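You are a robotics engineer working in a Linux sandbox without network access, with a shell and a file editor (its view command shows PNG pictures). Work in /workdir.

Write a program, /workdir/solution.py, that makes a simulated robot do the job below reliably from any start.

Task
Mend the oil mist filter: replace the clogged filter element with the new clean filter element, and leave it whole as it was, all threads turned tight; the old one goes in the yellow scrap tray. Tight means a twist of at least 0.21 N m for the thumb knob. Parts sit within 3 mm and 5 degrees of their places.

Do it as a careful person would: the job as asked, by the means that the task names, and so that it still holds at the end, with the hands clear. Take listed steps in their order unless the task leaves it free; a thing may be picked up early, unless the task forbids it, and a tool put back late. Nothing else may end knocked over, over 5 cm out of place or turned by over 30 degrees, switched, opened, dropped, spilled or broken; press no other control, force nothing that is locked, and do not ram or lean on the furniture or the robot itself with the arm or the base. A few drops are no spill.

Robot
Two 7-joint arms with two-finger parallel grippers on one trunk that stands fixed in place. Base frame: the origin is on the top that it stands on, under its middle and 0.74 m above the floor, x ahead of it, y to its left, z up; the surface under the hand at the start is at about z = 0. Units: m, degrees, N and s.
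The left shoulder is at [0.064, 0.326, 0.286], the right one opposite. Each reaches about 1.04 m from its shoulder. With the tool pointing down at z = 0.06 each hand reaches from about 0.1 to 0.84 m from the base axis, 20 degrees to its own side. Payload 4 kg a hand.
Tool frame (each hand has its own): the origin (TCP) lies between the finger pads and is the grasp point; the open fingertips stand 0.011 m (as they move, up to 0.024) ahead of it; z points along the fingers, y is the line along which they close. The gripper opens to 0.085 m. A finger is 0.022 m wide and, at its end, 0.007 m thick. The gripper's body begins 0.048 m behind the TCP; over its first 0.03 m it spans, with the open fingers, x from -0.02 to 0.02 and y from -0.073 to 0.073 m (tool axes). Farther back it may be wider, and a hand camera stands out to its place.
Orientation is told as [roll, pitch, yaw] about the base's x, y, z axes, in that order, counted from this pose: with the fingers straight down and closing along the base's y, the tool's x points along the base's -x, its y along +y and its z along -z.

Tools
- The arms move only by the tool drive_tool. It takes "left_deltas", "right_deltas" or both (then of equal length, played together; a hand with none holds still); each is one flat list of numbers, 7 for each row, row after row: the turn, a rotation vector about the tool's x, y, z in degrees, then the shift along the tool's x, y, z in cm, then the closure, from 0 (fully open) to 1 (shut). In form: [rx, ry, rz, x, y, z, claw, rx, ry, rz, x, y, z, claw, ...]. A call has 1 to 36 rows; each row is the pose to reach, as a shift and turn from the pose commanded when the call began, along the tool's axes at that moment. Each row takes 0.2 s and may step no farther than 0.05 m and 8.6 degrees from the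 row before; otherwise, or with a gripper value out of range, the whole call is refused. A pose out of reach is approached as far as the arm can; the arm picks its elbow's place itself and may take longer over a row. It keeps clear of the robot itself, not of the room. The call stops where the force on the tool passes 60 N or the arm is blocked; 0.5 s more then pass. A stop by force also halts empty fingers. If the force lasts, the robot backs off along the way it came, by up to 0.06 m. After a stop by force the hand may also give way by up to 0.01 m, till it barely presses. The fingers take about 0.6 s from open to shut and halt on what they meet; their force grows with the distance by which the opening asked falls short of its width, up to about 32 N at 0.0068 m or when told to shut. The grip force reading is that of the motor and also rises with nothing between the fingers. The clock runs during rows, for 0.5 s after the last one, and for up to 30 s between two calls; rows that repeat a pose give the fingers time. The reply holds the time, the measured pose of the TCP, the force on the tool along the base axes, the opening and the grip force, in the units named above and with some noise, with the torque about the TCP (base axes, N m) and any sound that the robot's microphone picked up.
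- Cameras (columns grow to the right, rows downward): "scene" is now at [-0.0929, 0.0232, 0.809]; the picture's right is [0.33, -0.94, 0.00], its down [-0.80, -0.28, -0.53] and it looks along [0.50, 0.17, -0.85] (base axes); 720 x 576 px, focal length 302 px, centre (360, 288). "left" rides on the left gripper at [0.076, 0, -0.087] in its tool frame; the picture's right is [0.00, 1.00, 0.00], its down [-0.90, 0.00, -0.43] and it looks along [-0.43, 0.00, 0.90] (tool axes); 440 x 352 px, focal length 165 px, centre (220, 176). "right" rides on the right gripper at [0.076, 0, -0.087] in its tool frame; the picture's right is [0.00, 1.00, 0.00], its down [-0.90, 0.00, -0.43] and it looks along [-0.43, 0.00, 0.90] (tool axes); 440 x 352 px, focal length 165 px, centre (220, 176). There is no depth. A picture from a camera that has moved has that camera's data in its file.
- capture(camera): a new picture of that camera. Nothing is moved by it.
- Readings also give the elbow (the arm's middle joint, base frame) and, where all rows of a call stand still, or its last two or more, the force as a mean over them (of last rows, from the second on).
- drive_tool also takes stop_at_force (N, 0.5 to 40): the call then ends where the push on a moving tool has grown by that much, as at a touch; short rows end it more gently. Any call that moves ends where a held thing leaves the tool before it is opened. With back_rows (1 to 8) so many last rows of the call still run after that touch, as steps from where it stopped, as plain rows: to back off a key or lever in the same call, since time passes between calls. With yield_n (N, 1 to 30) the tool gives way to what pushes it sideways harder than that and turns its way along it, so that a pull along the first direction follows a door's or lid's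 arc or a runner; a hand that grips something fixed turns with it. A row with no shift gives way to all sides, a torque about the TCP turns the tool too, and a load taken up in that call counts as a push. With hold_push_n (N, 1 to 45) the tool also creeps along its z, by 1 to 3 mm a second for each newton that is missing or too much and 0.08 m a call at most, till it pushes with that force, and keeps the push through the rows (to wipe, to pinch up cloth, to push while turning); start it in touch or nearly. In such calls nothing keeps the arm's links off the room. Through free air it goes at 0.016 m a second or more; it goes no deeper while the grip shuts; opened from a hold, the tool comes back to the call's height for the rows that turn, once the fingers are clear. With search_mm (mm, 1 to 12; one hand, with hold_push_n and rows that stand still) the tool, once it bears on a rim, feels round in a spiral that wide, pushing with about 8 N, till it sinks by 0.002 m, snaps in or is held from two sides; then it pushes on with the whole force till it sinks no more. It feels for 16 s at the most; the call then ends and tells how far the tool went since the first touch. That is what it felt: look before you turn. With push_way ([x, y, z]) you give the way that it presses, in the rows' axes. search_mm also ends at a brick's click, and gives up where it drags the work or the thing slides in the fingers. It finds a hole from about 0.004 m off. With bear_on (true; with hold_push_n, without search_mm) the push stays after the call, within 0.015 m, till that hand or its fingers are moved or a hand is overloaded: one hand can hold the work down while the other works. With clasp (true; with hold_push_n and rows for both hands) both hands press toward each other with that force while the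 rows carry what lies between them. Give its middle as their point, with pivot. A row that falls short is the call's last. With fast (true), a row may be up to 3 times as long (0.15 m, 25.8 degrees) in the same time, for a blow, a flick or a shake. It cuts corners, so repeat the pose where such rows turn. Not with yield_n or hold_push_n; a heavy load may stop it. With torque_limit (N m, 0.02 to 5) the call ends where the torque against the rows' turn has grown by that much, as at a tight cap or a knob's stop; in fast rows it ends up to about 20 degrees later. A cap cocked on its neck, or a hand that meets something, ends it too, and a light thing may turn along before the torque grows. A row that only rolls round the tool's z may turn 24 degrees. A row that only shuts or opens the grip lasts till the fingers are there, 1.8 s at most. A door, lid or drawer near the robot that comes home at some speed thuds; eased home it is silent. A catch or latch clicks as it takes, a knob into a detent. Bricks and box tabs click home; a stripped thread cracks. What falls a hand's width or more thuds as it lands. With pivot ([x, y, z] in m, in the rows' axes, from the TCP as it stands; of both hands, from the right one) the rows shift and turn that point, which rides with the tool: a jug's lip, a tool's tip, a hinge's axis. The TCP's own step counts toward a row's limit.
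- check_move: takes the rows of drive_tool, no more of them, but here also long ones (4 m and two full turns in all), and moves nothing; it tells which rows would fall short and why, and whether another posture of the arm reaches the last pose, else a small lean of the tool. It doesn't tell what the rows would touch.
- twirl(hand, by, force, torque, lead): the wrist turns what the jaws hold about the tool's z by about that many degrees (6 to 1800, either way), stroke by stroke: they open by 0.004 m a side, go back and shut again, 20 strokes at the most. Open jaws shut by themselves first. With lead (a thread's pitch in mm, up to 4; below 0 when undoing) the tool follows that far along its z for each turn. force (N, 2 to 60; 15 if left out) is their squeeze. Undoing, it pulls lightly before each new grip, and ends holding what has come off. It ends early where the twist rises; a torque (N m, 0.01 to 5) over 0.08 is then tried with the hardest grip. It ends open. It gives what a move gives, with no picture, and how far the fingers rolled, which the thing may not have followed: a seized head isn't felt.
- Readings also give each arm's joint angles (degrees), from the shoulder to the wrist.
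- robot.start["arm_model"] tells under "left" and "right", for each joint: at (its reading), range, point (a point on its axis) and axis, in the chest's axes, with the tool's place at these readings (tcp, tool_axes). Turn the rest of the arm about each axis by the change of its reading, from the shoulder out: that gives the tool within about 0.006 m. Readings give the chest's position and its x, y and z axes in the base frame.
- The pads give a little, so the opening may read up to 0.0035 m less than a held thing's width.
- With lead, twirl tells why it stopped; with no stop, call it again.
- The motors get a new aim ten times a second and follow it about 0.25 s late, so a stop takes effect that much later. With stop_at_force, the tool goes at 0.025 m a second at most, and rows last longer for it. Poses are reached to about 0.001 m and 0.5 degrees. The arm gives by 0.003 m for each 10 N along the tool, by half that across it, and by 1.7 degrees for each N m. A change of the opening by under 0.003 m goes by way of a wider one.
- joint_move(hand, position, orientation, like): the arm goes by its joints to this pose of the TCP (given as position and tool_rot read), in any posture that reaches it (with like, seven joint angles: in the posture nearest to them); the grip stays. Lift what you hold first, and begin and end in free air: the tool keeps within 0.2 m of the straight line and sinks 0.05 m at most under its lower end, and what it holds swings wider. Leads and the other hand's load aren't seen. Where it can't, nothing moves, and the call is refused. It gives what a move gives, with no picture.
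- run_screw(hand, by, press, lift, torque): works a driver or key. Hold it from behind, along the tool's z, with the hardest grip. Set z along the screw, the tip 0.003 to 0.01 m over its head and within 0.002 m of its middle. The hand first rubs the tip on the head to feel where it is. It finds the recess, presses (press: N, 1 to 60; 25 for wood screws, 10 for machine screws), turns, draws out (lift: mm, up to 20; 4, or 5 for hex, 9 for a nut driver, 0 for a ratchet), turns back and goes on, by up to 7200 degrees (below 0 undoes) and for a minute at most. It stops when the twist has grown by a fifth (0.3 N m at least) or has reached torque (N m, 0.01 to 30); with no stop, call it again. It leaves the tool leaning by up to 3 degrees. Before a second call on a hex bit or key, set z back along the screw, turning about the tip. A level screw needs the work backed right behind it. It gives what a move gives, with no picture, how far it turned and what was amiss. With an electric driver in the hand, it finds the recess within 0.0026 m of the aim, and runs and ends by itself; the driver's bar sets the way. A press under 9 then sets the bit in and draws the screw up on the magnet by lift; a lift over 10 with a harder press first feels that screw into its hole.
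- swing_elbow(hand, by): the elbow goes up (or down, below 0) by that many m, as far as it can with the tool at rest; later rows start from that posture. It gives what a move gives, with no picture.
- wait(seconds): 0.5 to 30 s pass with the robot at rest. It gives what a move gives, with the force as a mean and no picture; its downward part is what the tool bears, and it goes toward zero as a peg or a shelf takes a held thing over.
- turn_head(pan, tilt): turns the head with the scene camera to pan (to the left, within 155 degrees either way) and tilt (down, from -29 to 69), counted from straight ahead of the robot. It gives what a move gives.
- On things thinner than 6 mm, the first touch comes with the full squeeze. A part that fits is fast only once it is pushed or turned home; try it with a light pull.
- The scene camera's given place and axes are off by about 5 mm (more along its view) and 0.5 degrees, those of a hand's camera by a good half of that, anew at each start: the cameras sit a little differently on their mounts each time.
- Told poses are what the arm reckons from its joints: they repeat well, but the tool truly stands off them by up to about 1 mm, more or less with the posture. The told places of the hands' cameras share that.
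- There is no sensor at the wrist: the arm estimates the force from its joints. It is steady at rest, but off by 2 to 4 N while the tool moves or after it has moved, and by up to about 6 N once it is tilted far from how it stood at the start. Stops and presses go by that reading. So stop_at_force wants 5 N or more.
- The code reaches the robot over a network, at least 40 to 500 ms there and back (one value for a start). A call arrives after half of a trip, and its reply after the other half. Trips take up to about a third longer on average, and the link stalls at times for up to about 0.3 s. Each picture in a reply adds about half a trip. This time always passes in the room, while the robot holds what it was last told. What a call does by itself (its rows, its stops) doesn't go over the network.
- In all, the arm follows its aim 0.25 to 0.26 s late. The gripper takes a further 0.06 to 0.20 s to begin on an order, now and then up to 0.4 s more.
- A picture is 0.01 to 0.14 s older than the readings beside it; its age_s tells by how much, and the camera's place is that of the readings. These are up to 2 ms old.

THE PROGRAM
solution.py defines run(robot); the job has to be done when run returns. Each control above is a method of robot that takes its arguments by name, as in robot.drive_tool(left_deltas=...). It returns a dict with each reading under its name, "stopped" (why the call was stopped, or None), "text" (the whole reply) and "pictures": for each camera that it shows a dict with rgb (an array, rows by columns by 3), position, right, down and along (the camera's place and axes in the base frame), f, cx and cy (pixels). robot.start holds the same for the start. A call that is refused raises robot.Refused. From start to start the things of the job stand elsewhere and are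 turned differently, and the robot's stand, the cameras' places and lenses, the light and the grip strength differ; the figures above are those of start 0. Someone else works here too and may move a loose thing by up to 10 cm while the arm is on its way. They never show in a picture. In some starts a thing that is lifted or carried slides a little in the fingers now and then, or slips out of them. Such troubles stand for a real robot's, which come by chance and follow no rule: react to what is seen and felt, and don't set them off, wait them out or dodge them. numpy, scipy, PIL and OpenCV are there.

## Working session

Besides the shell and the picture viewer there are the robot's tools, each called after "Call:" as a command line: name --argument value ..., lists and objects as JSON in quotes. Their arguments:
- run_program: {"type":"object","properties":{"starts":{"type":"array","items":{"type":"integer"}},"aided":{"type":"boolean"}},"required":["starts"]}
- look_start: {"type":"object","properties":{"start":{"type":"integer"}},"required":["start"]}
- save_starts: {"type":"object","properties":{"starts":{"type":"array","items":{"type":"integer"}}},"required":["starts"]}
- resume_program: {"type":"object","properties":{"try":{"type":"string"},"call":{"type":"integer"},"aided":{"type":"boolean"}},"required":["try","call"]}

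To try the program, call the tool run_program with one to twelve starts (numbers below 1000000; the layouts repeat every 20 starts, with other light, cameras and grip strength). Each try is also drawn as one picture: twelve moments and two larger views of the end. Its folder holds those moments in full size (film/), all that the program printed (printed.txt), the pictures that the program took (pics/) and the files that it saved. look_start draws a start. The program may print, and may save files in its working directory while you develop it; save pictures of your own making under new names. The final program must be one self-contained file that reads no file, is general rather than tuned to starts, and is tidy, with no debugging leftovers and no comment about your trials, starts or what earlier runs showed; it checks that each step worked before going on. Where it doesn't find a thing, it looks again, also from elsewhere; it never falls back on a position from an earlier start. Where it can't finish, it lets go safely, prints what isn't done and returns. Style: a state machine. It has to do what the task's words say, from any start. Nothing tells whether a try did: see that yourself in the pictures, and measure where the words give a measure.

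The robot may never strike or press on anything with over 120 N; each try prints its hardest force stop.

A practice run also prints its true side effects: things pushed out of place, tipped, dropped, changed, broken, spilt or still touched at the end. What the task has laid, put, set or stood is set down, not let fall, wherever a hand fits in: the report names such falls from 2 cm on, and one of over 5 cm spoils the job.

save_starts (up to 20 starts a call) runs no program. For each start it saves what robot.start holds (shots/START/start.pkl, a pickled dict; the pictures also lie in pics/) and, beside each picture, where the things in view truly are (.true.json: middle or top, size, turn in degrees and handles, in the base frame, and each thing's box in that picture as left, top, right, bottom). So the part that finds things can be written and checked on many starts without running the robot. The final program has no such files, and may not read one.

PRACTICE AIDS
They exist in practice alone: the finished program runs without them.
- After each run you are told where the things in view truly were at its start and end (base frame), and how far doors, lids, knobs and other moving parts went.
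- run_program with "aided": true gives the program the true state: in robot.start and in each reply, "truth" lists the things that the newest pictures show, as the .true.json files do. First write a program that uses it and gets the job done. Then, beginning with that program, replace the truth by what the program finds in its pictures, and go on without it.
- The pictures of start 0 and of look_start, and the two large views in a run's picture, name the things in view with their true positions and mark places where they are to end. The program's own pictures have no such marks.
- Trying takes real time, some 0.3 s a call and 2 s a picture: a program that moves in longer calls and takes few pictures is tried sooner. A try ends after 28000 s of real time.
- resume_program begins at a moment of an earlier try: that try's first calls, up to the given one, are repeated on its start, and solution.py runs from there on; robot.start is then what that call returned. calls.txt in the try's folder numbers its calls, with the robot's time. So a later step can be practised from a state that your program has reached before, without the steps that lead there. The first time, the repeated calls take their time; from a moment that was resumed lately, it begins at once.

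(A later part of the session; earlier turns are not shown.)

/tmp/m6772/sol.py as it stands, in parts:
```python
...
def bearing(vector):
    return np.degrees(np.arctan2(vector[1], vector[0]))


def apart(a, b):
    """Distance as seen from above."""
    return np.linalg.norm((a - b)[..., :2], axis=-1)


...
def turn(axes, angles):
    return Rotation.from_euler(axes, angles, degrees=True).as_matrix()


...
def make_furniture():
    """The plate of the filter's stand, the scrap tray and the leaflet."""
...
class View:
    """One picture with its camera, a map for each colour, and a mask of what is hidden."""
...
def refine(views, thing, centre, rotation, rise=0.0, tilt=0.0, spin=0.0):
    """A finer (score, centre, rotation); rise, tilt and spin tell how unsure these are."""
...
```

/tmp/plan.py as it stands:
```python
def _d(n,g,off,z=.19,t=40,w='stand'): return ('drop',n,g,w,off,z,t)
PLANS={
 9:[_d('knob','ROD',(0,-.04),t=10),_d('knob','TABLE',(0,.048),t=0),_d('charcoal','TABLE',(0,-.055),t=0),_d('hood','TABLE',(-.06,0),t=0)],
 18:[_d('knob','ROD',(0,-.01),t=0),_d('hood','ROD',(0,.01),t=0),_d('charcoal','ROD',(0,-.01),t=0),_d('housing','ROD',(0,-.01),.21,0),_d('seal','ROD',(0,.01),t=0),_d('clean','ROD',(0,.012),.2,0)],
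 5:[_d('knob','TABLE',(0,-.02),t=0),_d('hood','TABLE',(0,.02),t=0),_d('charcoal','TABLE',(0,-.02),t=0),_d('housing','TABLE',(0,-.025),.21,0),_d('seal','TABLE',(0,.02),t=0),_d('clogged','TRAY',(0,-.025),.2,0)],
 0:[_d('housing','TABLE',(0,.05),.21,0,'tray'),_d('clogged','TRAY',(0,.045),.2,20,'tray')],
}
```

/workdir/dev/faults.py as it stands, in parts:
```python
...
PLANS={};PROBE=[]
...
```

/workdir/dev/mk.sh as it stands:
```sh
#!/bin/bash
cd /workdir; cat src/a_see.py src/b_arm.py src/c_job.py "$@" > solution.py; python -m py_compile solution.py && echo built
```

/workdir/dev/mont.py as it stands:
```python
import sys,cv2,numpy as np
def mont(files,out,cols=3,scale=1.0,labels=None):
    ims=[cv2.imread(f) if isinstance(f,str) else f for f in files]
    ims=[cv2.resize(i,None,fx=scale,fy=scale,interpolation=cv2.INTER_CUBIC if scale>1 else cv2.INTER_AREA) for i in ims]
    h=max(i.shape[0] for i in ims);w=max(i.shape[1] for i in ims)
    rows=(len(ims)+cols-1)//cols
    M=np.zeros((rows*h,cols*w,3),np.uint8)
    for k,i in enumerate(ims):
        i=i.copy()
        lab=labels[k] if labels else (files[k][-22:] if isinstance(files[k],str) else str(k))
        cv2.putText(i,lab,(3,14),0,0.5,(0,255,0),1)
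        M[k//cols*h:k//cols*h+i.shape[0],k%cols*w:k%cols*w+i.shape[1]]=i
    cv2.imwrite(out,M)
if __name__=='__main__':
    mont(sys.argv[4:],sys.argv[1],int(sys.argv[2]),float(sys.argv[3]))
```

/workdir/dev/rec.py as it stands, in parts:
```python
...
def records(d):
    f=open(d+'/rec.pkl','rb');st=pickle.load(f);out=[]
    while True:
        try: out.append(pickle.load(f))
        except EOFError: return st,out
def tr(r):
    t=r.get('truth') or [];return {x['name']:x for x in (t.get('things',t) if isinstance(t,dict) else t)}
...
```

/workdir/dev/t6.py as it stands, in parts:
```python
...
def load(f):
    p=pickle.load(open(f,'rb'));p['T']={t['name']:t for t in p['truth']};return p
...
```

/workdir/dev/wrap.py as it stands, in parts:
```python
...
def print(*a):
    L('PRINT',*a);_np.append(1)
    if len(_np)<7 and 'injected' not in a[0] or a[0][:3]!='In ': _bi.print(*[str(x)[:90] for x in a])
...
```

Call:
run_program --starts '[100,101,102,103,104,105,106,107,108,109,110,111]'

```text
start 100: the program ran to its end; ended at 829 s after 353 calls; force stops 0; side effects: none; picture: runs/015_start100/film.png
truly, at the start (base frame, m): filter stand middle [0.258, 0.086, 0.073], turned -46.0 degrees; clean filter element middle [0.409, 0.378, 0.028], turned -168.0 degrees; filter housing middle [0.258, 0.086, 0.078], turned -46.0 degrees; charcoal disc middle [0.258, 0.086, 0.124], turned -46.0 degrees; vent hood middle [0.258, 0.086, 0.131], turned -46.0 degrees; thumb knob middle [0.258, 0.086, 0.146], turned -46.0 degrees; scrap tray top [0.361, -0.146, 0.004], turned -103.0 degrees; yellow scrap tray middle [0.361, -0.146, 0.015], turned -103.0 degrees; filter leaflet middle [0.594, 0.138, 0.133], turned -96.0 degrees; spares board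 middle [0.309, 0.406, 0.008], turned -57.0 degrees
truly, at the end (base frame, m): filter stand middle [0.258, 0.086, 0.073], turned -46.0 degrees; clean filter element middle [0.258, 0.086, 0.074], turned 119.0 degrees; filter housing middle [0.258, 0.087, 0.078], turned -52.0 degrees; charcoal disc middle [0.257, 0.087, 0.124], turned -44.0 degrees; vent hood middle [0.257, 0.086, 0.131], turned -46.0 degrees; thumb knob middle [0.258, 0.086, 0.146], turned -124.0 degrees; clogged filter element middle [0.364, -0.141, 0.032], turned -78.0 degrees; scrap tray top [0.361, -0.146, 0.004], turned -103.0 degrees; yellow scrap tray middle [0.361, -0.146, 0.015], turned -103.0 degrees; spares board middle [0.309, 0.406, 0.008], turned -57.0 degrees
The filter is whole and tight, with the clean element; the old one is in the tray.

start 101: the program ran to its end; ended at 848 s after 381 calls; force stops 0; side effects: none; picture: runs/015_start101/film.png
truly, at the start (base frame, m): filter stand middle [0.246, 0.137, 0.073], turned -144.0 degrees; clean filter element middle [0.376, 0.346, 0.02], turned -107.0 degrees; filter housing middle [0.246, 0.137, 0.078], turned -144.0 degrees; vent hood middle [0.246, 0.137, 0.131], turned -144.0 degrees; thumb knob middle [0.246, 0.137, 0.146], turned -144.0 degrees; scrap tray top [0.322, -0.096, 0.004], turned -117.0 degrees; yellow scrap tray middle [0.322, -0.096, 0.015], turned -117.0 degrees; filter leaflet middle [0.569, 0.182, 0.133], turned -92.0 degrees; spares board middle [0.277, 0.402, 0.008], turned -102.0 degrees
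truly, at the end (base frame, m): filter stand middle [0.246, 0.137, 0.073], turned -144.0 degrees; clean filter element middle [0.247, 0.137, 0.074], turned -6.0 degrees; filter housing middle [0.247, 0.137, 0.078], turned -145.0 degrees; vent hood middle [0.246, 0.137, 0.131], turned -144.0 degrees; thumb knob middle [0.246, 0.137, 0.146], turned 126.0 degrees; clogged filter element middle [0.324, -0.096, 0.032], turned -172.0 degrees; scrap tray top [0.322, -0.096, 0.004], turned -117.0 degrees; yellow scrap tray middle [0.322, -0.096, 0.015], turned -117.0 degrees; spares board middle [0.277, 0.402, 0.008], turned -102.0 degrees
The filter is whole and tight, with the clean element; the old one is in the tray.

start 102: the program ran to its end; ended at 786 s after 354 calls; force stops 0; side effects: none; picture: runs/015_start102/film.png
truly, at the start (base frame, m): filter stand middle [0.194, 0.116, 0.073], turned -62.0 degrees; clean filter element middle [0.299, 0.448, 0.043], turned -43.0 degrees; filter housing middle [0.194, 0.116, 0.078], turned -62.0 degrees; charcoal disc middle [0.194, 0.116, 0.124], turned -62.0 degrees; vent hood middle [0.194, 0.116, 0.131], turned -62.0 degrees; thumb knob middle [0.194, 0.116, 0.146], turned -62.0 degrees; scrap tray top [0.342, -0.137, 0.004], turned -101.0 degrees; filter leaflet middle [0.582, 0.078, 0.133], turned -90.0 degrees; yellow scrap tray middle [0.342, -0.137, 0.015], turned -101.0 degrees; spares board middle [0.339, 0.399, 0.008], turned -102.0 degrees
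truly, at the end (base frame, m): filter stand middle [0.194, 0.116, 0.073], turned -62.0 degrees; clean filter element middle [0.194, 0.116, 0.074], turned -129.0 degrees; filter housing middle [0.194, 0.116, 0.078], turned -62.0 degrees; vent hood middle [0.195, 0.115, 0.131], turned -62.0 degrees; thumb knob middle [0.194, 0.116, 0.146], turned 179.0 degrees; clogged filter element middle [0.347, -0.142, 0.032], turned -102.0 degrees; scrap tray top [0.342, -0.137, 0.004], turned -101.0 degrees; yellow scrap tray middle [0.342, -0.137, 0.015], turned -101.0 degrees; spares board middle [0.339, 0.399, 0.008], turned -102.0 degrees; filter leaflet middle [0.582, 0.078, 0.133], turned -90.0 degrees
The filter is whole and tight, with the clean element; the old one is in the tray.

start 103: the program ran to its end; ended at 704 s after 332 calls; force stops 0; side effects: none; picture: runs/015_start103/film.png
truly, at the start (base frame, m): filter stand middle [0.239, 0.078, 0.073], turned -30.0 degrees; clean filter element middle [0.256, 0.322, 0.028], turned 55.0 degrees; filter housing middle [0.239, 0.078, 0.078], turned -30.0 degrees; charcoal disc middle [0.239, 0.078, 0.124], turned -30.0 degrees; vent hood middle [0.239, 0.078, 0.131], turned -30.0 degrees; thumb knob middle [0.239, 0.078, 0.146], turned -30.0 degrees; scrap tray top [0.205, -0.149, 0.004], turned -99.0 degrees; filter leaflet middle [0.503, 0.195, 0.133], turned -83.0 degrees; spares board middle [0.231, 0.453, 0.008], turned -74.0 degrees; yellow scrap tray middle [0.205, -0.149, 0.015], turned -99.0 degrees
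truly, at the end (base frame, m): filter stand middle [0.239, 0.078, 0.073], turned -30.0 degrees; clean filter element middle [0.239, 0.078, 0.074], turned 49.0 degrees; filter housing middle [0.239, 0.078, 0.078], turned -20.0 degrees; charcoal disc middle [0.239, 0.078, 0.124], turned -30.0 degrees; vent hood middle [0.239, 0.077, 0.131], turned -30.0 degrees; thumb knob middle [0.239, 0.078, 0.146], turned -144.0 degrees; clogged filter element middle [0.229, -0.147, 0.032], turned -49.0 degrees; scrap tray top [0.205, -0.149, 0.004], turned -99.0 degrees; spares board middle [0.231, 0.453, 0.008], turned -74.0 degrees; yellow scrap tray middle [0.205, -0.149, 0.015], turned -99.0 degrees
The filter is whole and tight, with the clean element; the old one is in the tray.

start 104: the program ran to its end; ended at 741 s after 368 calls; force stops 0; side effects: none; picture: runs/015_start104/film.png
truly, at the start (base frame, m): filter stand middle [0.306, 0.116, 0.073], turned -87.0 degrees; clean filter element middle [0.214, 0.401, 0.028], turned -70.0 degrees; filter housing middle [0.306, 0.116, 0.078], turned -87.0 degrees; charcoal disc middle [0.306, 0.116, 0.124], turned -87.0 degrees; vent hood middle [0.306, 0.116, 0.131], turned -87.0 degrees; thumb knob middle [0.306, 0.116, 0.146], turned -87.0 degrees; scrap tray top [0.361, -0.086, 0.004], turned -114.0 degrees; filter leaflet middle [0.599, 0.212, 0.133], turned -93.0 degrees; yellow scrap tray middle [0.361, -0.086, 0.015], turned -114.0 degrees; spares board middle [0.302, 0.478, 0.008], turned -94.0 degrees
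truly, at the end (base frame, m): filter stand middle [0.306, 0.116, 0.073], turned -87.0 degrees; clean filter element middle [0.306, 0.117, 0.074], turned -123.0 degrees; filter housing middle [0.307, 0.117, 0.078], turned -77.0 degrees; charcoal disc middle [0.307, 0.116, 0.124], turned -83.0 degrees; vent hood middle [0.307, 0.117, 0.131], turned -87.0 degrees; thumb knob middle [0.306, 0.116, 0.146], turned -160.0 degrees; clogged filter element middle [0.356, -0.082, 0.032], turned -108.0 degrees; scrap tray top [0.361, -0.086, 0.004], turned -114.0 degrees; spares board middle [0.302, 0.478, 0.008], turned -94.0 degrees; yellow scrap tray middle [0.361, -0.086, 0.015], turned -114.0 degrees
In set_down: a part left the fingers
The filter is whole and tight, with the clean element; the old one is in the tray.

start 105: the program ran to its end; ended at 802 s after 382 calls; force stops 0; side effects: none; picture: runs/015_start105/film.png
truly, at the start (base frame, m): filter stand middle [0.219, 0.067, 0.073], turned -64.0 degrees; clean filter element middle [0.325, 0.221, 0.028], turned -88.0 degrees; filter housing middle [0.219, 0.067, 0.078], turned -64.0 degrees; vent hood middle [0.219, 0.067, 0.131], turned -64.0 degrees; thumb knob middle [0.219, 0.067, 0.146], turned -64.0 degrees; scrap tray top [0.294, -0.164, 0.004], turned -104.0 degrees; filter leaflet middle [0.536, 0.126, 0.133], turned -86.0 degrees; spares board middle [0.305, 0.364, 0.008], turned -70.0 degrees; yellow scrap tray middle [0.294, -0.164, 0.015], turned -104.0 degrees
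truly, at the end (base frame, m): filter stand middle [0.219, 0.067, 0.073], turned -65.0 degrees; clean filter element middle [0.22, 0.067, 0.074], turned -85.0 degrees; seal disc middle [0.219, 0.066, 0.107], turned -64.0 degrees; filter housing middle [0.22, 0.068, 0.078], turned -163.0 degrees; charcoal disc middle [0.22, 0.068, 0.124], turned -66.0 degrees; vent hood middle [0.22, 0.067, 0.131], turned -65.0 degrees; thumb knob middle [0.219, 0.067, 0.146], turned -123.0 degrees; clogged filter element middle [0.286, -0.166, 0.032], turned -97.0 degrees; scrap tray top [0.294, -0.164, 0.004], turned -104.0 degrees; yellow scrap tray middle [0.294, -0.164, 0.015], turned -104.0 degrees; spares board middle [0.305, 0.364, 0.008], turned -70.0 degrees; filter leaflet middle [0.536, 0.126, 0.133], turned -86.0 degrees
In set_down: a part left the fingers
The filter is whole and tight, with the clean element; the old one is in the tray.

start 106: the program ran to its end; ended at 722 s after 357 calls; force stops 0; side effects: none; picture: runs/015_start106/film.png
truly, at the start (base frame, m): filter stand middle [0.343, 0.25, 0.073], turned -95.0 degrees; clean filter element middle [0.332, 0.448, 0.028], turned 12.0 degrees; filter housing middle [0.343, 0.25, 0.078], turned -95.0 degrees; charcoal disc middle [0.343, 0.25, 0.124], turned -95.0 degrees; vent hood middle [0.343, 0.25, 0.131], turned -95.0 degrees; thumb knob middle [0.343, 0.25, 0.146], turned -95.0 degrees; scrap tray top [0.372, -0.064, 0.004], turned -121.0 degrees; yellow scrap tray middle [0.372, -0.064, 0.015], turned -121.0 degrees; spares board middle [0.308, 0.56, 0.008], turned -83.0 degrees; filter leaflet middle [0.586, 0.305, 0.133], turned -93.0 degrees
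truly, at the end (base frame, m): filter stand middle [0.34, 0.254, 0.073], turned -98.0 degrees; clean filter element middle [0.34, 0.255, 0.074], turned -47.0 degrees; filter housing middle [0.34, 0.254, 0.078], turned -98.0 degrees; charcoal disc middle [0.34, 0.253, 0.124], turned -99.0 degrees; vent hood middle [0.34, 0.253, 0.131], turned -99.0 degrees; thumb knob middle [0.34, 0.254, 0.146], turned -176.0 degrees; clogged filter element middle [0.375, -0.069, 0.032], turned -120.0 degrees; scrap tray top [0.372, -0.064, 0.004], turned -121.0 degrees; spares board middle [0.308, 0.56, 0.008], turned -83.0 degrees; yellow scrap tray middle [0.372, -0.064, 0.015], turned -121.0 degrees
The filter is whole and tight, with the clean element; the old one is in the tray.

start 107: the program ran to its end; ended at 690 s after 356 calls; force stops 0; side effects: none; picture: runs/015_start107/film.png
truly, at the start (base frame, m): filter stand middle [0.238, 0.161, 0.073], turned -82.0 degrees; clean filter element middle [0.271, 0.387, 0.043], turned 150.0 degrees; filter housing middle [0.238, 0.161, 0.078], turned -82.0 degrees; vent hood middle [0.238, 0.161, 0.131], turned -82.0 degrees; thumb knob middle [0.238, 0.161, 0.146], turned -82.0 degrees; scrap tray top [0.289, -0.177, 0.004], turned -52.0 degrees; filter leaflet middle [0.543, 0.117, 0.133], turned -84.0 degrees; yellow scrap tray middle [0.289, -0.177, 0.015], turned -52.0 degrees; spares board middle [0.301, 0.357, 0.008], turned -79.0 degrees
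truly, at the end (base frame, m): filter stand middle [0.239, 0.161, 0.073], turned -82.0 degrees; clean filter element middle [0.239, 0.161, 0.074], turned 126.0 degrees; filter housing middle [0.239, 0.16, 0.078], turned -82.0 degrees; charcoal disc middle [0.239, 0.161, 0.124], turned -82.0 degrees; vent hood middle [0.239, 0.161, 0.131], turned -77.0 degrees; thumb knob middle [0.239, 0.161, 0.146], turned -173.0 degrees; clogged filter element middle [0.291, -0.169, 0.032], turned -117.0 degrees; scrap tray top [0.289, -0.177, 0.004], turned -52.0 degrees; yellow scrap tray middle [0.289, -0.177, 0.015], turned -52.0 degrees; spares board middle [0.301, 0.357, 0.008], turned -79.0 degrees; filter leaflet middle [0.543, 0.117, 0.133], turned -84.0 degrees
The filter is whole and tight, with the clean element; the old one is in the tray.

start 108: the program ran to its end; ended at 730 s after 353 calls; force stops 0; side effects: none; picture: runs/015_start108/film.png
truly, at the start (base frame, m): filter stand middle [0.236, 0.19, 0.073], turned -136.0 degrees; clean filter element middle [0.349, 0.458, 0.028], turned 95.0 degrees; filter housing middle [0.236, 0.19, 0.078], turned -136.0 degrees; charcoal disc middle [0.236, 0.19, 0.124], turned -136.0 degrees; vent hood middle [0.236, 0.19, 0.131], turned -136.0 degrees; thumb knob middle [0.236, 0.19, 0.146], turned -136.0 degrees; scrap tray top [0.322, -0.154, 0.004], turned -72.0 degrees; filter leaflet middle [0.603, 0.133, 0.133], turned -85.0 degrees; yellow scrap tray middle [0.322, -0.154, 0.015], turned -72.0 degrees; spares board middle [0.296, 0.383, 0.008], turned -64.0 degrees
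truly, at the end (base frame, m): filter stand middle [0.236, 0.191, 0.073], turned -136.0 degrees; clean filter element middle [0.236, 0.191, 0.074], turned 54.0 degrees; filter housing middle [0.237, 0.19, 0.078], turned -136.0 degrees; vent hood middle [0.236, 0.19, 0.131], turned -136.0 degrees; thumb knob middle [0.236, 0.191, 0.146], turned 149.0 degrees; clogged filter element middle [0.329, -0.155, 0.032], turned -174.0 degrees; scrap tray top [0.322, -0.154, 0.004], turned -72.0 degrees; yellow scrap tray middle [0.322, -0.154, 0.015], turned -72.0 degrees; spares board middle [0.296, 0.383, 0.008], turned -64.0 degrees
The filter is whole and tight, with the clean element; the old one is in the tray.

start 109: the program ran to its end; ended at 640 s after 336 calls; force stops 0; side effects: none; picture: runs/015_start109/film.png
truly, at the start (base frame, m): filter stand middle [0.206, 0.034, 0.073], turned -69.0 degrees; clean filter element middle [0.15, 0.24, 0.028], turned -142.0 degrees; filter housing middle [0.206, 0.034, 0.078], turned -69.0 degrees; vent hood middle [0.206, 0.034, 0.131], turned -69.0 degrees; thumb knob middle [0.206, 0.034, 0.146], turned -69.0 degrees; scrap tray top [0.213, -0.165, 0.004], turned -91.0 degrees; filter leaflet middle [0.521, 0.077, 0.133], turned -90.0 degrees; spares board middle [0.274, 0.393, 0.008], turned -117.0 degrees; yellow scrap tray middle [0.213, -0.165, 0.015], turned -91.0 degrees
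truly, at the end (base frame, m): filter stand middle [0.207, 0.034, 0.073], turned -69.0 degrees; clean filter element middle [0.207, 0.035, 0.074], turned -36.0 degrees; filter housing middle [0.207, 0.035, 0.078], turned -69.0 degrees; charcoal disc middle [0.207, 0.035, 0.124], turned -67.0 degrees; vent hood middle [0.207, 0.035, 0.131], turned -69.0 degrees; thumb knob middle [0.207, 0.034, 0.146], turned -149.0 degrees; clogged filter element middle [0.231, -0.148, 0.032], turned -90.0 degrees; scrap tray top [0.213, -0.165, 0.004], turned -91.0 degrees; yellow scrap tray middle [0.213, -0.165, 0.015], turned -91.0 degrees; spares board middle [0.274, 0.393, 0.008], turned -117.0 degrees; filter leaflet middle [0.521, 0.077, 0.133], turned -90.0 degrees
The filter is whole and tight, with the clean element; the old one is in the tray.

start 110: the program ran to its end; ended at 747 s after 379 calls; force stops 0; side effects: none; picture: runs/015_start110/film.png
truly, at the start (base frame, m): filter stand middle [0.227, 0.231, 0.073], turned -47.0 degrees; clean filter element middle [0.355, 0.472, 0.043], turned -118.0 degrees; filter housing middle [0.227, 0.231, 0.078], turned -47.0 degrees; charcoal disc middle [0.227, 0.231, 0.124], turned -47.0 degrees; vent hood middle [0.227, 0.231, 0.131], turned -47.0 degrees; thumb knob middle [0.227, 0.231, 0.146], turned -47.0 degrees; scrap tray top [0.31, -0.14, 0.004], turned -100.0 degrees; spares board middle [0.325, 0.45, 0.008], turned -77.0 degrees; filter leaflet middle [0.602, 0.152, 0.133], turned -98.0 degrees; yellow scrap tray middle [0.31, -0.14, 0.015], turned -100.0 degrees
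truly, at the end (base frame, m): filter stand middle [0.227, 0.231, 0.073], turned -47.0 degrees; clean filter element middle [0.227, 0.231, 0.074], turned -166.0 degrees; filter housing middle [0.227, 0.231, 0.078], turned -47.0 degrees; vent hood middle [0.227, 0.231, 0.131], turned -48.0 degrees; thumb knob middle [0.227, 0.231, 0.146], turned -22.0 degrees; clogged filter element middle [0.307, -0.139, 0.032], turned -83.0 degrees; scrap tray top [0.31, -0.14, 0.004], turned -100.0 degrees; yellow scrap tray middle [0.31, -0.14, 0.015], turned -100.0 degrees; spares board middle [0.325, 0.45, 0.008], turned -77.0 degrees
The filter is whole and tight, with the clean element; the old one is in the tray.

start 111: the program ran to its end; ended at 681 s after 357 calls; force stops 0; side effects: none; picture: runs/015_start111/film.png
truly, at the start (base frame, m): filter stand middle [0.274, 0.145, 0.073], turned -39.0 degrees; clean filter element middle [0.42, 0.417, 0.028], turned -80.0 degrees; filter housing middle [0.274, 0.145, 0.078], turned -39.0 degrees; vent hood middle [0.274, 0.145, 0.131], turned -39.0 degrees; thumb knob middle [0.274, 0.145, 0.146], turned -39.0 degrees; scrap tray top [0.339, -0.158, 0.004], turned -71.0 degrees; yellow scrap tray middle [0.339, -0.158, 0.015], turned -71.0 degrees; filter leaflet middle [0.592, 0.146, 0.133], turned -98.0 degrees; spares board middle [0.302, 0.413, 0.008], turned -108.0 degrees
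truly, at the end (base frame, m): filter stand middle [0.274, 0.145, 0.073], turned -39.0 degrees; clean filter element middle [0.274, 0.146, 0.074], turned -125.0 degrees; filter housing middle [0.273, 0.145, 0.078], turned -39.0 degrees; vent hood middle [0.274, 0.146, 0.131], turned -37.0 degrees; thumb knob middle [0.274, 0.145, 0.146], turned -125.0 degrees; clogged filter element middle [0.347, -0.168, 0.032], turned -75.0 degrees; scrap tray top [0.339, -0.158, 0.004], turned -71.0 degrees; yellow scrap tray middle [0.339, -0.158, 0.015], turned -71.0 degrees; spares board middle [0.302, 0.413, 0.008], turned -108.0 degrees
The filter is whole and tight, with the clean element; the old one is in the tray.
```

View /workdir/runs/015_start106/film.png

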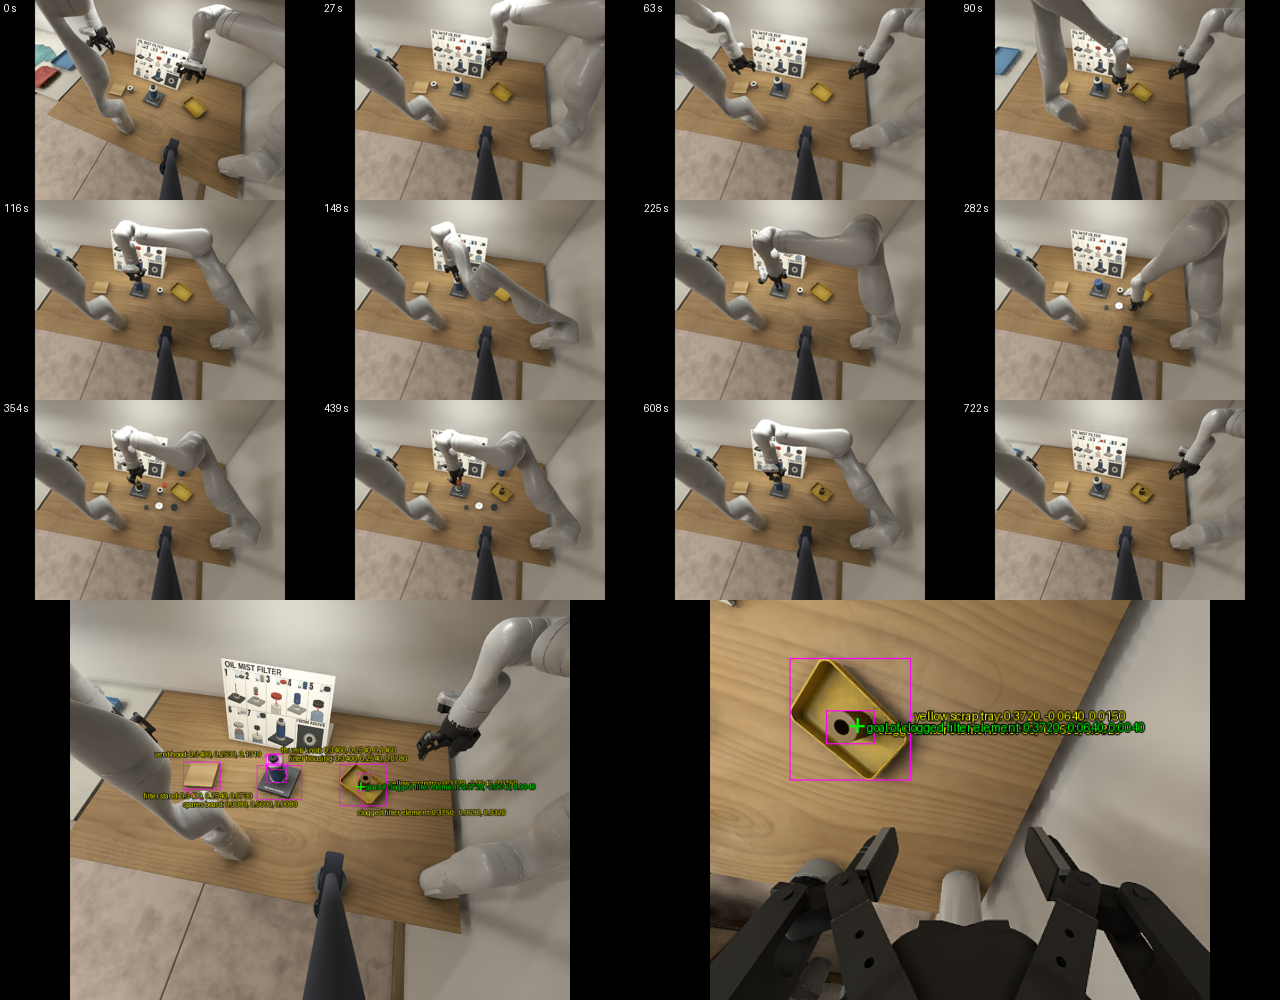

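```bash
cd /workdir; ls runs/015_start106; grep -n "twirl" runs/015_start1*/calls.txt | cut -c1-260; tail -22 runs/015_start106/calls.txt | cut -c1-220
```

```text
calls.txt
film
film.png
pics
printed.txt
solution.py
runs/015_start100/calls.txt:343:343 807.7 s twirl
runs/015_start101/calls.txt:371:371 828.6 s twirl
runs/015_start102/calls.txt:344:344 765.1 s twirl
runs/015_start103/calls.txt:322:322 684.5 s twirl
runs/015_start104/calls.txt:358:358 723.0 s twirl
runs/015_start105/calls.txt:372:372 782.7 s twirl
runs/015_start106/calls.txt:346:346 703.1 s twirl
runs/015_start107/calls.txt:345:345 671.9 s twirl
runs/015_start108/calls.txt:343:343 711.0 s twirl
runs/015_start109/calls.txt:326:326 624.7 s twirl
runs/015_start110/calls.txt:369:369 728.5 s twirl
runs/015_start111/calls.txt:346:346 663.6 s twirl
336 645.8 s drive_tool
337 647.0 s drive_tool
338 651.9 s drive_tool
339 653.7 s drive_tool
340 658.3 s drive_tool
341 660.0 s drive_tool
342 664.9 s drive_tool
343 666.5 s drive_tool
344 668.7 s drive_tool
345 670.6 s swing_elbow
346 703.1 s twirl
347 704.4 s drive_tool
348 707.5 s drive_tool
349 709.5 s drive_tool
350 709.6 s capture
351 710.7 s drive_tool
352 714.0 s drive_tool
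353 715.0 s drive_tool
354 718.4 s drive_tool
355 719.3 s drive_tool
356 719.4 s capture
357 721.5 s drive_tool
```

```bash
cd /workdir; export OMP_NUM_THREADS=1; ls runs/015_start106/pics | head -4; cat runs/015_start106/pics/$(ls runs/015_start106/pics | grep json | tail -1) | head -c 700; echo; cat > dev/t25.py <<'E'
from rec import *
import json
from PIL import Image
d,x,y,yaw=sys.argv[1],*map(float,sys.argv[2:5])
st=make_furniture()[0]
for f in sorted(glob.glob(f'runs/{d}/pics/*right.png')):
    j=json.load(open(f[:-4]+'.json'));j['rgb']=np.array(Image.open(f).convert('RGB'))
    try: v=View(j,np.zeros(6),[])
    except KeyError as e: print(j.keys());break
    if apart(v.position,np.array([x,y,0]))>.085: continue
    s,c,R=refine([v],st,np.array([x,y,0]),turn('z',yaw),spin=8)
    print(f.split('/')[-1],round(float(s),2),(c[:2]-[x,y])*1000,round(bearing(R[:,0])-yaw,1))
E
python -W ignore dev/t25.py 015_start106 .343 .25 -95
```

```text
000_left.json
000_left.png
000_right.json
000_right.png
{"position": [0.4352, -0.0172, 0.2757], "right": [0.6387, -0.7695, 0.001], "down": [-0.6918, -0.5737, 0.4385], "along": [-0.3369, -0.2808, -0.8987], "f": 165.3, "cx": 220.0, "cy": 176.0, "age_s": 0.024}
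012_right.png 0.81 [0.2 2.5] 0.1
015_right.png 0.77 [0.3 2.2] 0.1
018_right.png 0.76 [-1.9  1.8] 0.5
020_right.png 0.75 [-0.7  0.6] 0.2
068_right.png 0.79 [-0.1  2.6] -0.0
137_right.png 0.79 [0.3 2.4] 0.1
154_right.png 0.82 [0.2 2.8] 0.2
170_right.png 0.7 [0.  2.7] 0.2
189_right.png 0.8 [0.1 2.5] 0.1
207_right.png 0.81 [0.5 2.6] 0.2
234_right.png 0.87 [-0.1  2.7] 0.2
242_right.png 0.94 [0.2 2.6] 0.2
257_right.png 0.83 [0.3 2.6] 0.1
266_right.png 0.8 [-0.2  2.3] 0.0
283_right.png 0.69 [-0.   2.8] 0.1
291_right.png 0.7 [0.4 2.5] 0.1
306_right.png 0.67 [0.2 2.4] 0.0
314_right.png 0.81 [0.2 2.7] 0.1
328_right.png 0.75 [-0.   2.4] 0.0
336_right.png 0.79 [0.1 2.5] 0.0
350_right.png 0.85 [-0.   2.6] 0.0
396_right.png 0.78 [-2.1  6.1] -3.1
```

```bash
cd /workdir; export OMP_NUM_THREADS=1; cat > dev/t26.py <<'E'
from rec import *
for d in sorted(glob.glob('runs/01[01234]_*')):
    try: st,R=records(d)
    except Exception: continue
    last=None;tw=None
    for n,(name,k,r) in enumerate(R,1):
        if isinstance(r,str): continue
        t=tr(r).get('filter stand')
        if name=='twirl' and tw is None: tw=(n,k,r,last)
        if t:
            last=t
            if tw:
                a,b=tw[3],t;r=tw[2]
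                print(d[5:],tw[1].get('torque'),'reach %.2f'%apart(np.array(a['centre']),np.array([.064,-.326,0])),(np.array(b['centre'])-a['centre'])[:2]*1000,b['yaw']-a['yaw'],np.array(r['right_ft_force']),r['stopped'][-60:] if r['stopped'] else None);break
print(tw[2]['text'] if tw else '')
E
timeout 500 python -W ignore dev/t26.py
```

```text
010_start0 0.35 reach 0.46 [0. 0.] 0.0 [0.3 0.7 3.1] the twist at the wrist rose to the torque asked for
010_start15 0.35 reach 0.47 [0. 0.] 0.0 [1.2 2.1 1.6] the twist at the wrist rose to the torque asked for
010_start17 0.35 reach 0.52 [0. 0.] 0.0 [-0.1  0.8 -0.2] the twist at the wrist rose to the torque asked for
010_start19 0.35 reach 0.44 [0. 0.] 0.0 [-1.7 -0.1  0.7] the twist at the wrist rose to the torque asked for
010_start2 0.35 reach 0.46 [0. 0.] 0.0 [0.4 0.2 0.2] the twist at the wrist rose to the torque asked for
010_start4 0.35 reach 0.50 [0. 0.] 0.0 [-0.1 -1.5 -1.3] None
010_start5 0.35 reach 0.42 [0. 0.] 0.0 [-0.2 -0.1 -1.6] the twist at the wrist rose to the torque asked for
010_start6 0.35 reach 0.64 [0. 0.] 0.0 [1.2 0.1 0.4] the twist at the wrist rose to the torque asked for
010_start9 0.35 reach 0.39 [0. 0.] 0.0 [-0.2  1.7 -0.1] the twist at the wrist rose to the torque asked for
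011_start10 0.4 reach 0.58 [0. 0.] 0.0 [-0.4 -0.5 -0.6] the twist at the wrist rose to the torque asked for
011_start11 0.4 reach 0.52 [0. 0.] 0.0 [ 0.1  0.2 -1.8] the twist at the wrist rose to the torque asked for
011_start13 0.4 reach 0.60 [0. 0.] 0.0 [-0.3 -1.7 -0.2] the twist at the wrist rose to the torque asked for
011_start14 0.4 reach 0.66 [0. 0.] 0.0 [-0.7 -0.5 -0.1] the twist at the wrist rose to the torque asked for
011_start16 0.4 reach 0.51 [0. 0.] 0.0 [-0.4  1.5 -0.4] the twist at the wrist rose to the torque asked for
011_start7 0.4 reach 0.52 [0. 0.] 0.0 [-0.7 -1.1  0.8] the twist at the wrist rose to the torque asked for
011_start8 0.4 reach 0.54 [0. 0.] 0.0 [1.7 0.2 1. ] the twist at the wrist rose to the torque asked for
012_start1 0.4 reach 0.50 [0. 0.] 0.0 [0.8 0.5 0.3] the twist at the wrist rose to the torque asked for
012_start12 0.4 reach 0.44 [0. 0.] 0.0 [0.8 0.4 1.5] the twist at the wrist rose to the torque asked for
013_start20 0.4 reach 0.46 [0. 0.] 0.0 [ 0.6 -0.4  0.9] the twist at the wrist rose to the torque asked for
013_start21 0.4 reach 0.50 [0. 0.] 0.0 [1.7 1.  0.4] the twist at the wrist rose to the torque asked for
013_start22 0.4 reach 0.46 [0. 0.] 0.0 [-2.3  1.1  2.2] None
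013_start24 0.4 reach 0.50 [0. 0.] 0.0 [ 0.8 -1.2 -1.4] the twist at the wrist rose to the torque asked for
013_start26 0.4 reach 0.64 [0. 0.] 0.0 [-1.2  0.8 -0.7] the twist at the wrist rose to the torque asked for
013_start27 0.4 reach 0.52 [0. 0.] 0.0 [-0.4  0.3 -1.3] the twist at the wrist rose to the torque asked for
013_start34 0.4 reach 0.66 [0. 0.] 0.0 [ 0.5  0.8 -0.4] the twist at the wrist rose to the torque asked for
013_start35 0.4 reach 0.47 [0. 0.] 0.0 [-1.   0.5 -1.6] the twist at the wrist rose to the torque asked for
013_start38 0.4 reach 0.63 [0. 0.] 0.0 [ 1.   0.6 -0.4] the twist at the wrist rose to the torque asked for
014_start40 0.4 reach 0.45 [0. 0.] 0.0 [-3.  -1.8 -0.5] the twist at the wrist rose to the torque asked for
014_start43 0.4 reach 0.44 [0. 0.] 0.0 [0.1 0.1 0. ] None
014_start48 0.4 reach 0.54 [0. 0.] 0.0 [ 0.8  1.7 -0.1] the twist at the wrist rose to the torque asked for
014_start50 0.4 reach 0.58 [0. 0.] 0.0 [ 0.9  3.1 -2. ] the twist at the wrist rose to the torque asked for
014_start51 0.4 reach 0.52 [0. 0.] 0.0 [-0.4 -1.8  0.4] the twist at the wrist rose to the torque asked for
014_start52 0.4 reach 0.43 [0. 0.] 0.0 [0.8 1.1 0. ] the twist at the wrist rose to the torque asked for
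014_start53 0.4 reach 0.60 [0. 0.] 0.0 [-0.6  1.  -0.1] the twist at the wrist rose to the torque asked for
014_start56 0.4 reach 0.51 [0. 0.] 0.0 [ 0.2  1.6 -0.5] the twist at the wrist rose to the torque asked for
014_start57 0.4 reach 0.52 [0. 0.] 0.0 [-0.5  0.6 -0.1] the twist at the wrist rose to the torque asked for
014_start58 0.4 reach 0.63 [0. 0.] 0.0 [-0.1  1.1 -0.7] the twist at the wrist rose to the torque asked for
time: 1293.4
left_position: [0.2257, 0.6036, 0.2506]
left_tool_rot: [0.1, 0.3, -121.4]
left_ft_force: [-0.2, 0.5, -0.7]
left_mean force: [-0.03, 0.54, -0.66]
left_wrist_torque: [0.02, -0.12, 0.0]
left_grip_width: 0.0852
left_gripper_force: 0.0
left_joint angles: [-18.9, 5.6, 44.4, 113.2, -4.6, 62.5, 6.6]
left_elbow: [0.1011, 0.3519, 0.7039]
right_position: [0.3606, 0.2249, 0.1612]
right_tool_rot: [-0.1, 0.3, 116.9]
right_ft_force: [-0.1, 1.1, -0.7]
right_mean force: [-0.29, 0.81, -0.69]
right_wrist_torque: [-0.12, -0.17, -0.12]
right_grip_width: 0.0472
right_gripper_force: 0.1
right_joint angles: [66.4, 51.1, 12.1, 53.9, -9.4, 75.9, -119.5]
right_elbow: [0.1962, -0.0311, 0.5491]
chest position: [-0.0001, 0.0001, 0.2857]
chest axes: [[1.0, 0.0, 0.0], [0.0, 1.0, 0.0], [0.0, 0.0, 1.0]]
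head pan, tilt: [9.9, 64.0]
fingers rolled: 311.0
strokes: 5
stopped: the twist at the wrist rose to the torque asked for
```

```bash
cd /workdir; export OMP_NUM_THREADS=1; sed -i "s/            if tw:/            if tw and name=='capture':/" dev/t26.py; timeout 500 python -W ignore dev/t26.py | head -37 | cut -c1-52 | paste - - ; cat dev/wrap.py; cat dev/faults.py
```

```text
010_start0 0.35 reach 0.46 [0. 0.] 0.0 [0.3 0.7 3.1]	010_start15 0.35 reach 0.47 [0. 0.] 0.0 [1.2 2.1 1.6
010_start17 0.35 reach 0.52 [0. 0.] 0.0 [-0.1  0.8 -	010_start19 0.35 reach 0.44 [0. 0.] 0.0 [-1.7 -0.1  
010_start2 0.35 reach 0.46 [0. 0.] 0.0 [0.4 0.2 0.2]	010_start4 0.35 reach 0.50 [0. 0.] 0.0 [-0.1 -1.5 -1
010_start5 0.35 reach 0.42 [0. 0.] 0.0 [-0.2 -0.1 -1	010_start6 0.35 reach 0.64 [0. 0.] 0.0 [1.2 0.1 0.4]
010_start9 0.35 reach 0.39 [0. 0.] 0.0 [-0.2  1.7 -0	011_start10 0.4 reach 0.58 [0. 0.] 0.0 [-0.4 -0.5 -0
011_start11 0.4 reach 0.52 [0. 0.] 0.0 [ 0.1  0.2 -1	011_start13 0.4 reach 0.60 [0. 0.] 0.0 [-0.3 -1.7 -0
011_start14 0.4 reach 0.66 [0. 0.] 0.0 [-0.7 -0.5 -0	011_start16 0.4 reach 0.51 [0. 0.] 0.0 [-0.4  1.5 -0
011_start7 0.4 reach 0.52 [0. 0.] 0.0 [-0.7 -1.1  0.	011_start8 0.4 reach 0.54 [0. 0.] 0.0 [1.7 0.2 1. ] 
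012_start1 0.4 reach 0.50 [0. 0.] 0.0 [0.8 0.5 0.3] 	012_start12 0.4 reach 0.44 [0. 0.] 0.0 [0.8 0.4 1.5]
013_start20 0.4 reach 0.46 [0. 0.] 0.0 [ 0.6 -0.4  0	013_start21 0.4 reach 0.50 [0. 0.] 0.0 [1.7 1.  0.4]
013_start22 0.4 reach 0.46 [0. 0.] 0.0 [-2.3  1.1  2	013_start24 0.4 reach 0.50 [0. 0.] 0.0 [ 0.8 -1.2 -1
013_start26 0.4 reach 0.64 [0. 0.] 0.0 [-1.2  0.8 -0	013_start27 0.4 reach 0.52 [0. 0.] 0.0 [-0.4  0.3 -1
013_start34 0.4 reach 0.66 [0. 0.] 0.0 [ 0.5  0.8 -0	013_start35 0.4 reach 0.47 [0. 0.] 0.0 [-1.   0.5 -1
013_start38 0.4 reach 0.63 [0. 0.] 0.0 [ 1.   0.6 -0	014_start40 0.4 reach 0.45 [0. 0.] 0.0 [-3.  -1.8 -0
014_start43 0.4 reach 0.44 [0. 0.] 0.0 [0.1 0.1 0. ]	014_start48 0.4 reach 0.54 [0. 0.] 0.0 [ 0.8  1.7 -0
014_start50 0.4 reach 0.58 [0. 0.] 0.0 [ 0.9  3.1 -2	014_start51 0.4 reach 0.52 [0. 0.] 0.0 [-0.4 -1.8  0
014_start52 0.4 reach 0.43 [0. 0.] 0.0 [0.8 1.1 0. ]	014_start53 0.4 reach 0.60 [0. 0.] 0.0 [-0.6  1.  -0
014_start56 0.4 reach 0.51 [0. 0.] 0.0 [ 0.2  1.6 -0	014_start57 0.4 reach 0.52 [0. 0.] 0.0 [-0.5  0.6 -0
014_start58 0.4 reach 0.63 [0. 0.] 0.0 [-0.1  1.1 -0	


# ---- dev wrapper
import pickle as _pk, time as _tm, traceback as _tb, builtins as _bi
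_T0=_tm.time();_log=open('log.txt','w');_rec=open('rec.pkl','wb')
np.set_printoptions(precision=4,suppress=True,linewidth=250)
def L(*a): _bi.print(*a,file=_log,flush=True)
_np=[]
def print(*a):
    L('PRINT',*a);_np.append(1)
    if len(_np)<7 and 'injected' not in a[0] or a[0][:3]!='In ': _bi.print(*[str(x)[:90] for x in a])
class _Proxy:
    def __init__(s,robot):
        s.r=robot;s.start=robot.start;s.Refused=robot.Refused;s.n=0;s.job=None;s.T={};s.hook=None
        _pk.dump({k:v for k,v in robot.start.items() if k!='pictures'},_rec)
    def __getattr__(s,name):
        def f(**k):
            if s.hook: s.hook(name,k)
            s.n+=1
            if s.n>MAXCALLS or _tm.time()-_T0>MAXTIME: raise SystemExit('watchdog')
            try: r=getattr(s.r,name)(**k)
            except s.Refused as e:
                _pk.dump((name,k,str(e)),_rec);raise
            _pk.dump((name,k,r),_rec);_rec.flush()
            side=k.get('hand') or ('left' if 'left_deltas' in k else 'right' if 'right_deltas' in k else s.job.arm.side)
            if name=='capture':
                t=r.get('truth') or [];T={x['name']:x for x in (t.get('things',t) if isinstance(t,dict) else t)};s.T.update(T)
                x=T.get(s.job.part.name) if s.job.steps else None;st=T.get('filter stand')
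                L(s.n,'  capture',k['camera'],*( ['true',x['centre'],x['foot_top_z'],'tilt',x['tilt'],'yaw',x['yaw']] if x else []),*(['stand',st['centre'][:2],st['yaw']] if st else []))
            else:
                a={q:(np.round(v[-7:],2).tolist(),len(v)//7) if 'deltas' in q else np.round(v,3).tolist() if isinstance(v,list) else v for q,v in k.items() if q!='hand'}
                extra=[l for l in r['text'].split('\n') if l and not l.startswith(('left_','right_','stopped','time','chest','head'))]
                L(s.n,'  ',side[0].upper(),name[:5],*[v if 'deltas' in q else f'{q}={v}' for q,v in a.items()],'-> t',round(r['time']),r[side+'_position'],r[side+'_tool_rot'],'F',r[side+'_ft_force'],'Tz',r[side+'_wrist_torque'][2],'w',r[side+'_grip_width'],'j3',round(r[side+'_joint angles'][2]),r['stopped'] or '',extra or '')
            return r
        return f
def run(robot):
    p=_Proxy(robot);j=p.job=Job(p);tr=[]
    for st in State:
        if st is not State.DONE:
            def w(f=getattr(j,st.name.lower()),st=st):
                tr.append(st.name.lower())
                L('==',st.name,*([j.part.name,j.goal.name,j.part.centre,j.part.rotation[:,2]] if j.steps else []),'stand',j.bench.stand.centre,'hold',None if j.hold is None else j.hold[0],'rt',round(_tm.time()-_T0))
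                p.state=st
                return f()
            setattr(j,st.name.lower(),w)
    setup(j,p)
    try: j.run()
    except (Exception,SystemExit): L(_tb.format_exc());_bi.print(_tb.format_exc()[-500:])
    s=' '.join(tr).replace('approach grasp lift','agl').replace(' next_step',' |').replace('agl set_down |','S').replace('agl mount check_seat |','M')
    L('TRACE',p.n,s);_bi.print(p.n,'calls',round(_tm.time()-_T0),'s:',s[:500])
MAXCALLS=520;MAXTIME=1800
def setup(j,p): pass

_ST={0: {'filter stand': [0.258, 0.086], 'yellow scrap tray': [0.361, -0.146], 'spares board': [0.309, 0.406]}, 1: {'filter stand': [0.246, 0.137], 'yellow scrap tray': [0.322, -0.096], 'spares board': [0.277, 0.402]}, 2: {'filter stand': [0.194, 0.116], 'yellow scrap tray': [0.342, -0.137], 'spares board': [0.339, 0.399]}, 3: {'filter stand': [0.239, 0.078], 'yellow scrap tray': [0.205, -0.149], 'spares board': [0.231, 0.453]}, 4: {'filter stand': [0.306, 0.116], 'yellow scrap tray': [0.361, -0.086], 'spares board': [0.302, 0.478]}, 5: {'filter stand': [0.219, 0.067], 'yellow scrap tray': [0.294, -0.164], 'spares board': [0.305, 0.364]}, 6: {'filter stand': [0.343, 0.25], 'yellow scrap tray': [0.372, -0.064], 'spares board': [0.308, 0.56]}, 7: {'filter stand': [0.238, 0.161], 'yellow scrap tray': [0.289, -0.177], 'spares board': [0.301, 0.357]}, 8: {'filter stand': [0.236, 0.19], 'yellow scrap tray': [0.322, -0.154], 'spares board': [0.296, 0.383]}, 9: {'filter stand': [0.206, 0.034], 'yellow scrap tray': [0.213, -0.165], 'spares board': [0.274, 0.393]}, 10: {'filter stand': [0.227, 0.23], 'yellow scrap tray': [0.309, -0.14], 'spares board': [0.325, 0.45]}, 11: {'filter stand': [0.274, 0.145], 'yellow scrap tray': [0.339, -0.158], 'spares board': [0.302, 0.413]}, 12: {'filter stand':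 [0.212, 0.084], 'yellow scrap tray': [0.278, -0.143], 'spares board': [0.248, 0.362]}, 13: {'filter stand': [0.371, 0.191], 'yellow scrap tray': [0.343, -0.156], 'spares board': [0.335, 0.42]}, 14: {'filter stand': [0.221, 0.312], 'yellow scrap tray': [0.272, -0.025], 'spares board': [0.275, 0.535]}, 15: {'filter stand': [0.333, 0.059], 'yellow scrap tray': [0.368, -0.19], 'spares board': [0.318, 0.381]}, 16: {'filter stand': [0.244, 0.15], 'yellow scrap tray': [0.348, -0.09], 'spares board': [0.331, 0.512]}, 17: {'filter stand': [0.227, 0.169], 'yellow scrap tray': [0.254, -0.082], 'spares board': [0.27, 0.507]}, 18: {'filter stand': [0.36, 0.225], 'yellow scrap tray': [0.309, -0.087], 'spares board': [0.365, 0.429]}, 19: {'filter stand': [0.246, 0.08], 'yellow scrap tray': [0.292, -0.176], 'spares board': [0.251, 0.406]}}

MAXCALLS=1100;MAXTIME=3600
PLANS={};PROBE=[]
def setup(j,p):
    t=p.start['truth'];t={x['name']:x for x in (t.get('things',t) if isinstance(t,dict) else t)}
    n=min(_ST,key=lambda k:sum(np.linalg.norm(np.subtract(v,t[q]['centre'][:2])) for q,v in _ST[k].items() if q in t))
    plan=list(PLANS.get(n,[]));L('PLAN',n,plan)
    lift=j.lift
    def lifted():
        nxt=lift()
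        for f in plan:
            kind,name,goal=f[:3]
            if name in j.part.name and j.goal.name==goal and nxt is not State.TURN_UP:
                plan.remove(f);L('FAULT',f)
                if kind=='flip':
                    j.part.strayed=True;return State.TURN_UP
                where,off,z,tilt=f[3:];a=j.arm
                c={'stand':j.bench.stand.centre,'tray':j.bench.tray.centre}.get(where)
                if c is None: c=j.bench.free_spots(j.part,j.worker)[0]
                c=c+turn('z',a.azimuth(c))@[*off,0];R=facing(a.azimuth(c))
                j.travel(a,c,R);R=R@turn('y',tilt);j.pass_over(a,c,R)
                try: a.move(at_height(c,z)-R@j.hold[0],R)
                except Mishap: pass
                a.grip(WIDE_OPEN);a.move(at_height(a.position,.22));a.move(a.position,facing(a.azimuth(c)));a.grip(0)
                raise Mishap('injected drop')
        return nxt
    j.lift=lifted
    fin=j.finish
    def probe():
        a=j.arm=j.worker;j.part=j.knob;j.width=j.knob.diameter
        j.travel(a,*j.over_rod(0));j.close_on_part(*j.over_rod(j.grasp_height(j.knob)));o=[];y0=a.reading('tool_rot')[2];t0=a.reading('wrist_torque')[2]
        for k in range(4):
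            a.roll(1.0);o.append((round(float(y0-a.reading('tool_rot')[2]),1),round(float(a.reading('wrist_torque')[2]-t0),2)))
            if abs(o[-1][1])>.3: break
        a.grip(.05);_bi.print('probe',o)
        return fin()
    if n in PROBE: j.finish=probe
```

```bash
cd /workdir; cat >> /tmp/plan.py <<'E'

PLANS[3]=[_d('knob','TABLE',(.0,.05),t=0),_d('housing','ROD',(-.07,0),.21,0),_d('clogged','TRAY',(-.03,-.07),.2,0),_d('clean','ROD',(.05,.03),.2,0)]
PLANS[12]=[_d('clean','TABLE',(0,0),.2,0,'free'),_d('seal','TABLE',(0,.045),t=0),_d('hood','ROD',(.04,-.03),t=0),_d('charcoal','ROD',(-.03,.04),t=0),_d('knob','ROD',(.035,.02),t=0)]
PROBE=[6]
E
dev/mk.sh dev/wrap.py dev/faults.py /tmp/plan.py; cat dev/lg.sh
```

```text
built
#!/bin/bash
# usage: lg.sh rundir from to
awk -v a=$2 -v b=$3 '{ if ($1 ~ /^[0-9]+$/) n=$1; if (n>=a && n<=b) print }' /workdir/runs/$1/log.txt | sed -E 's/\["(right|left) joints allow[^"]*"\]?//; s/; the commanded pose is now the measured one//; s/-?0\.0, /0, /g; s/  +/ /g; s/, /,/g; s/stop_at_force/saf/; s/ \((right|left) hand\)//' | cut -c1-${4:-230}
```

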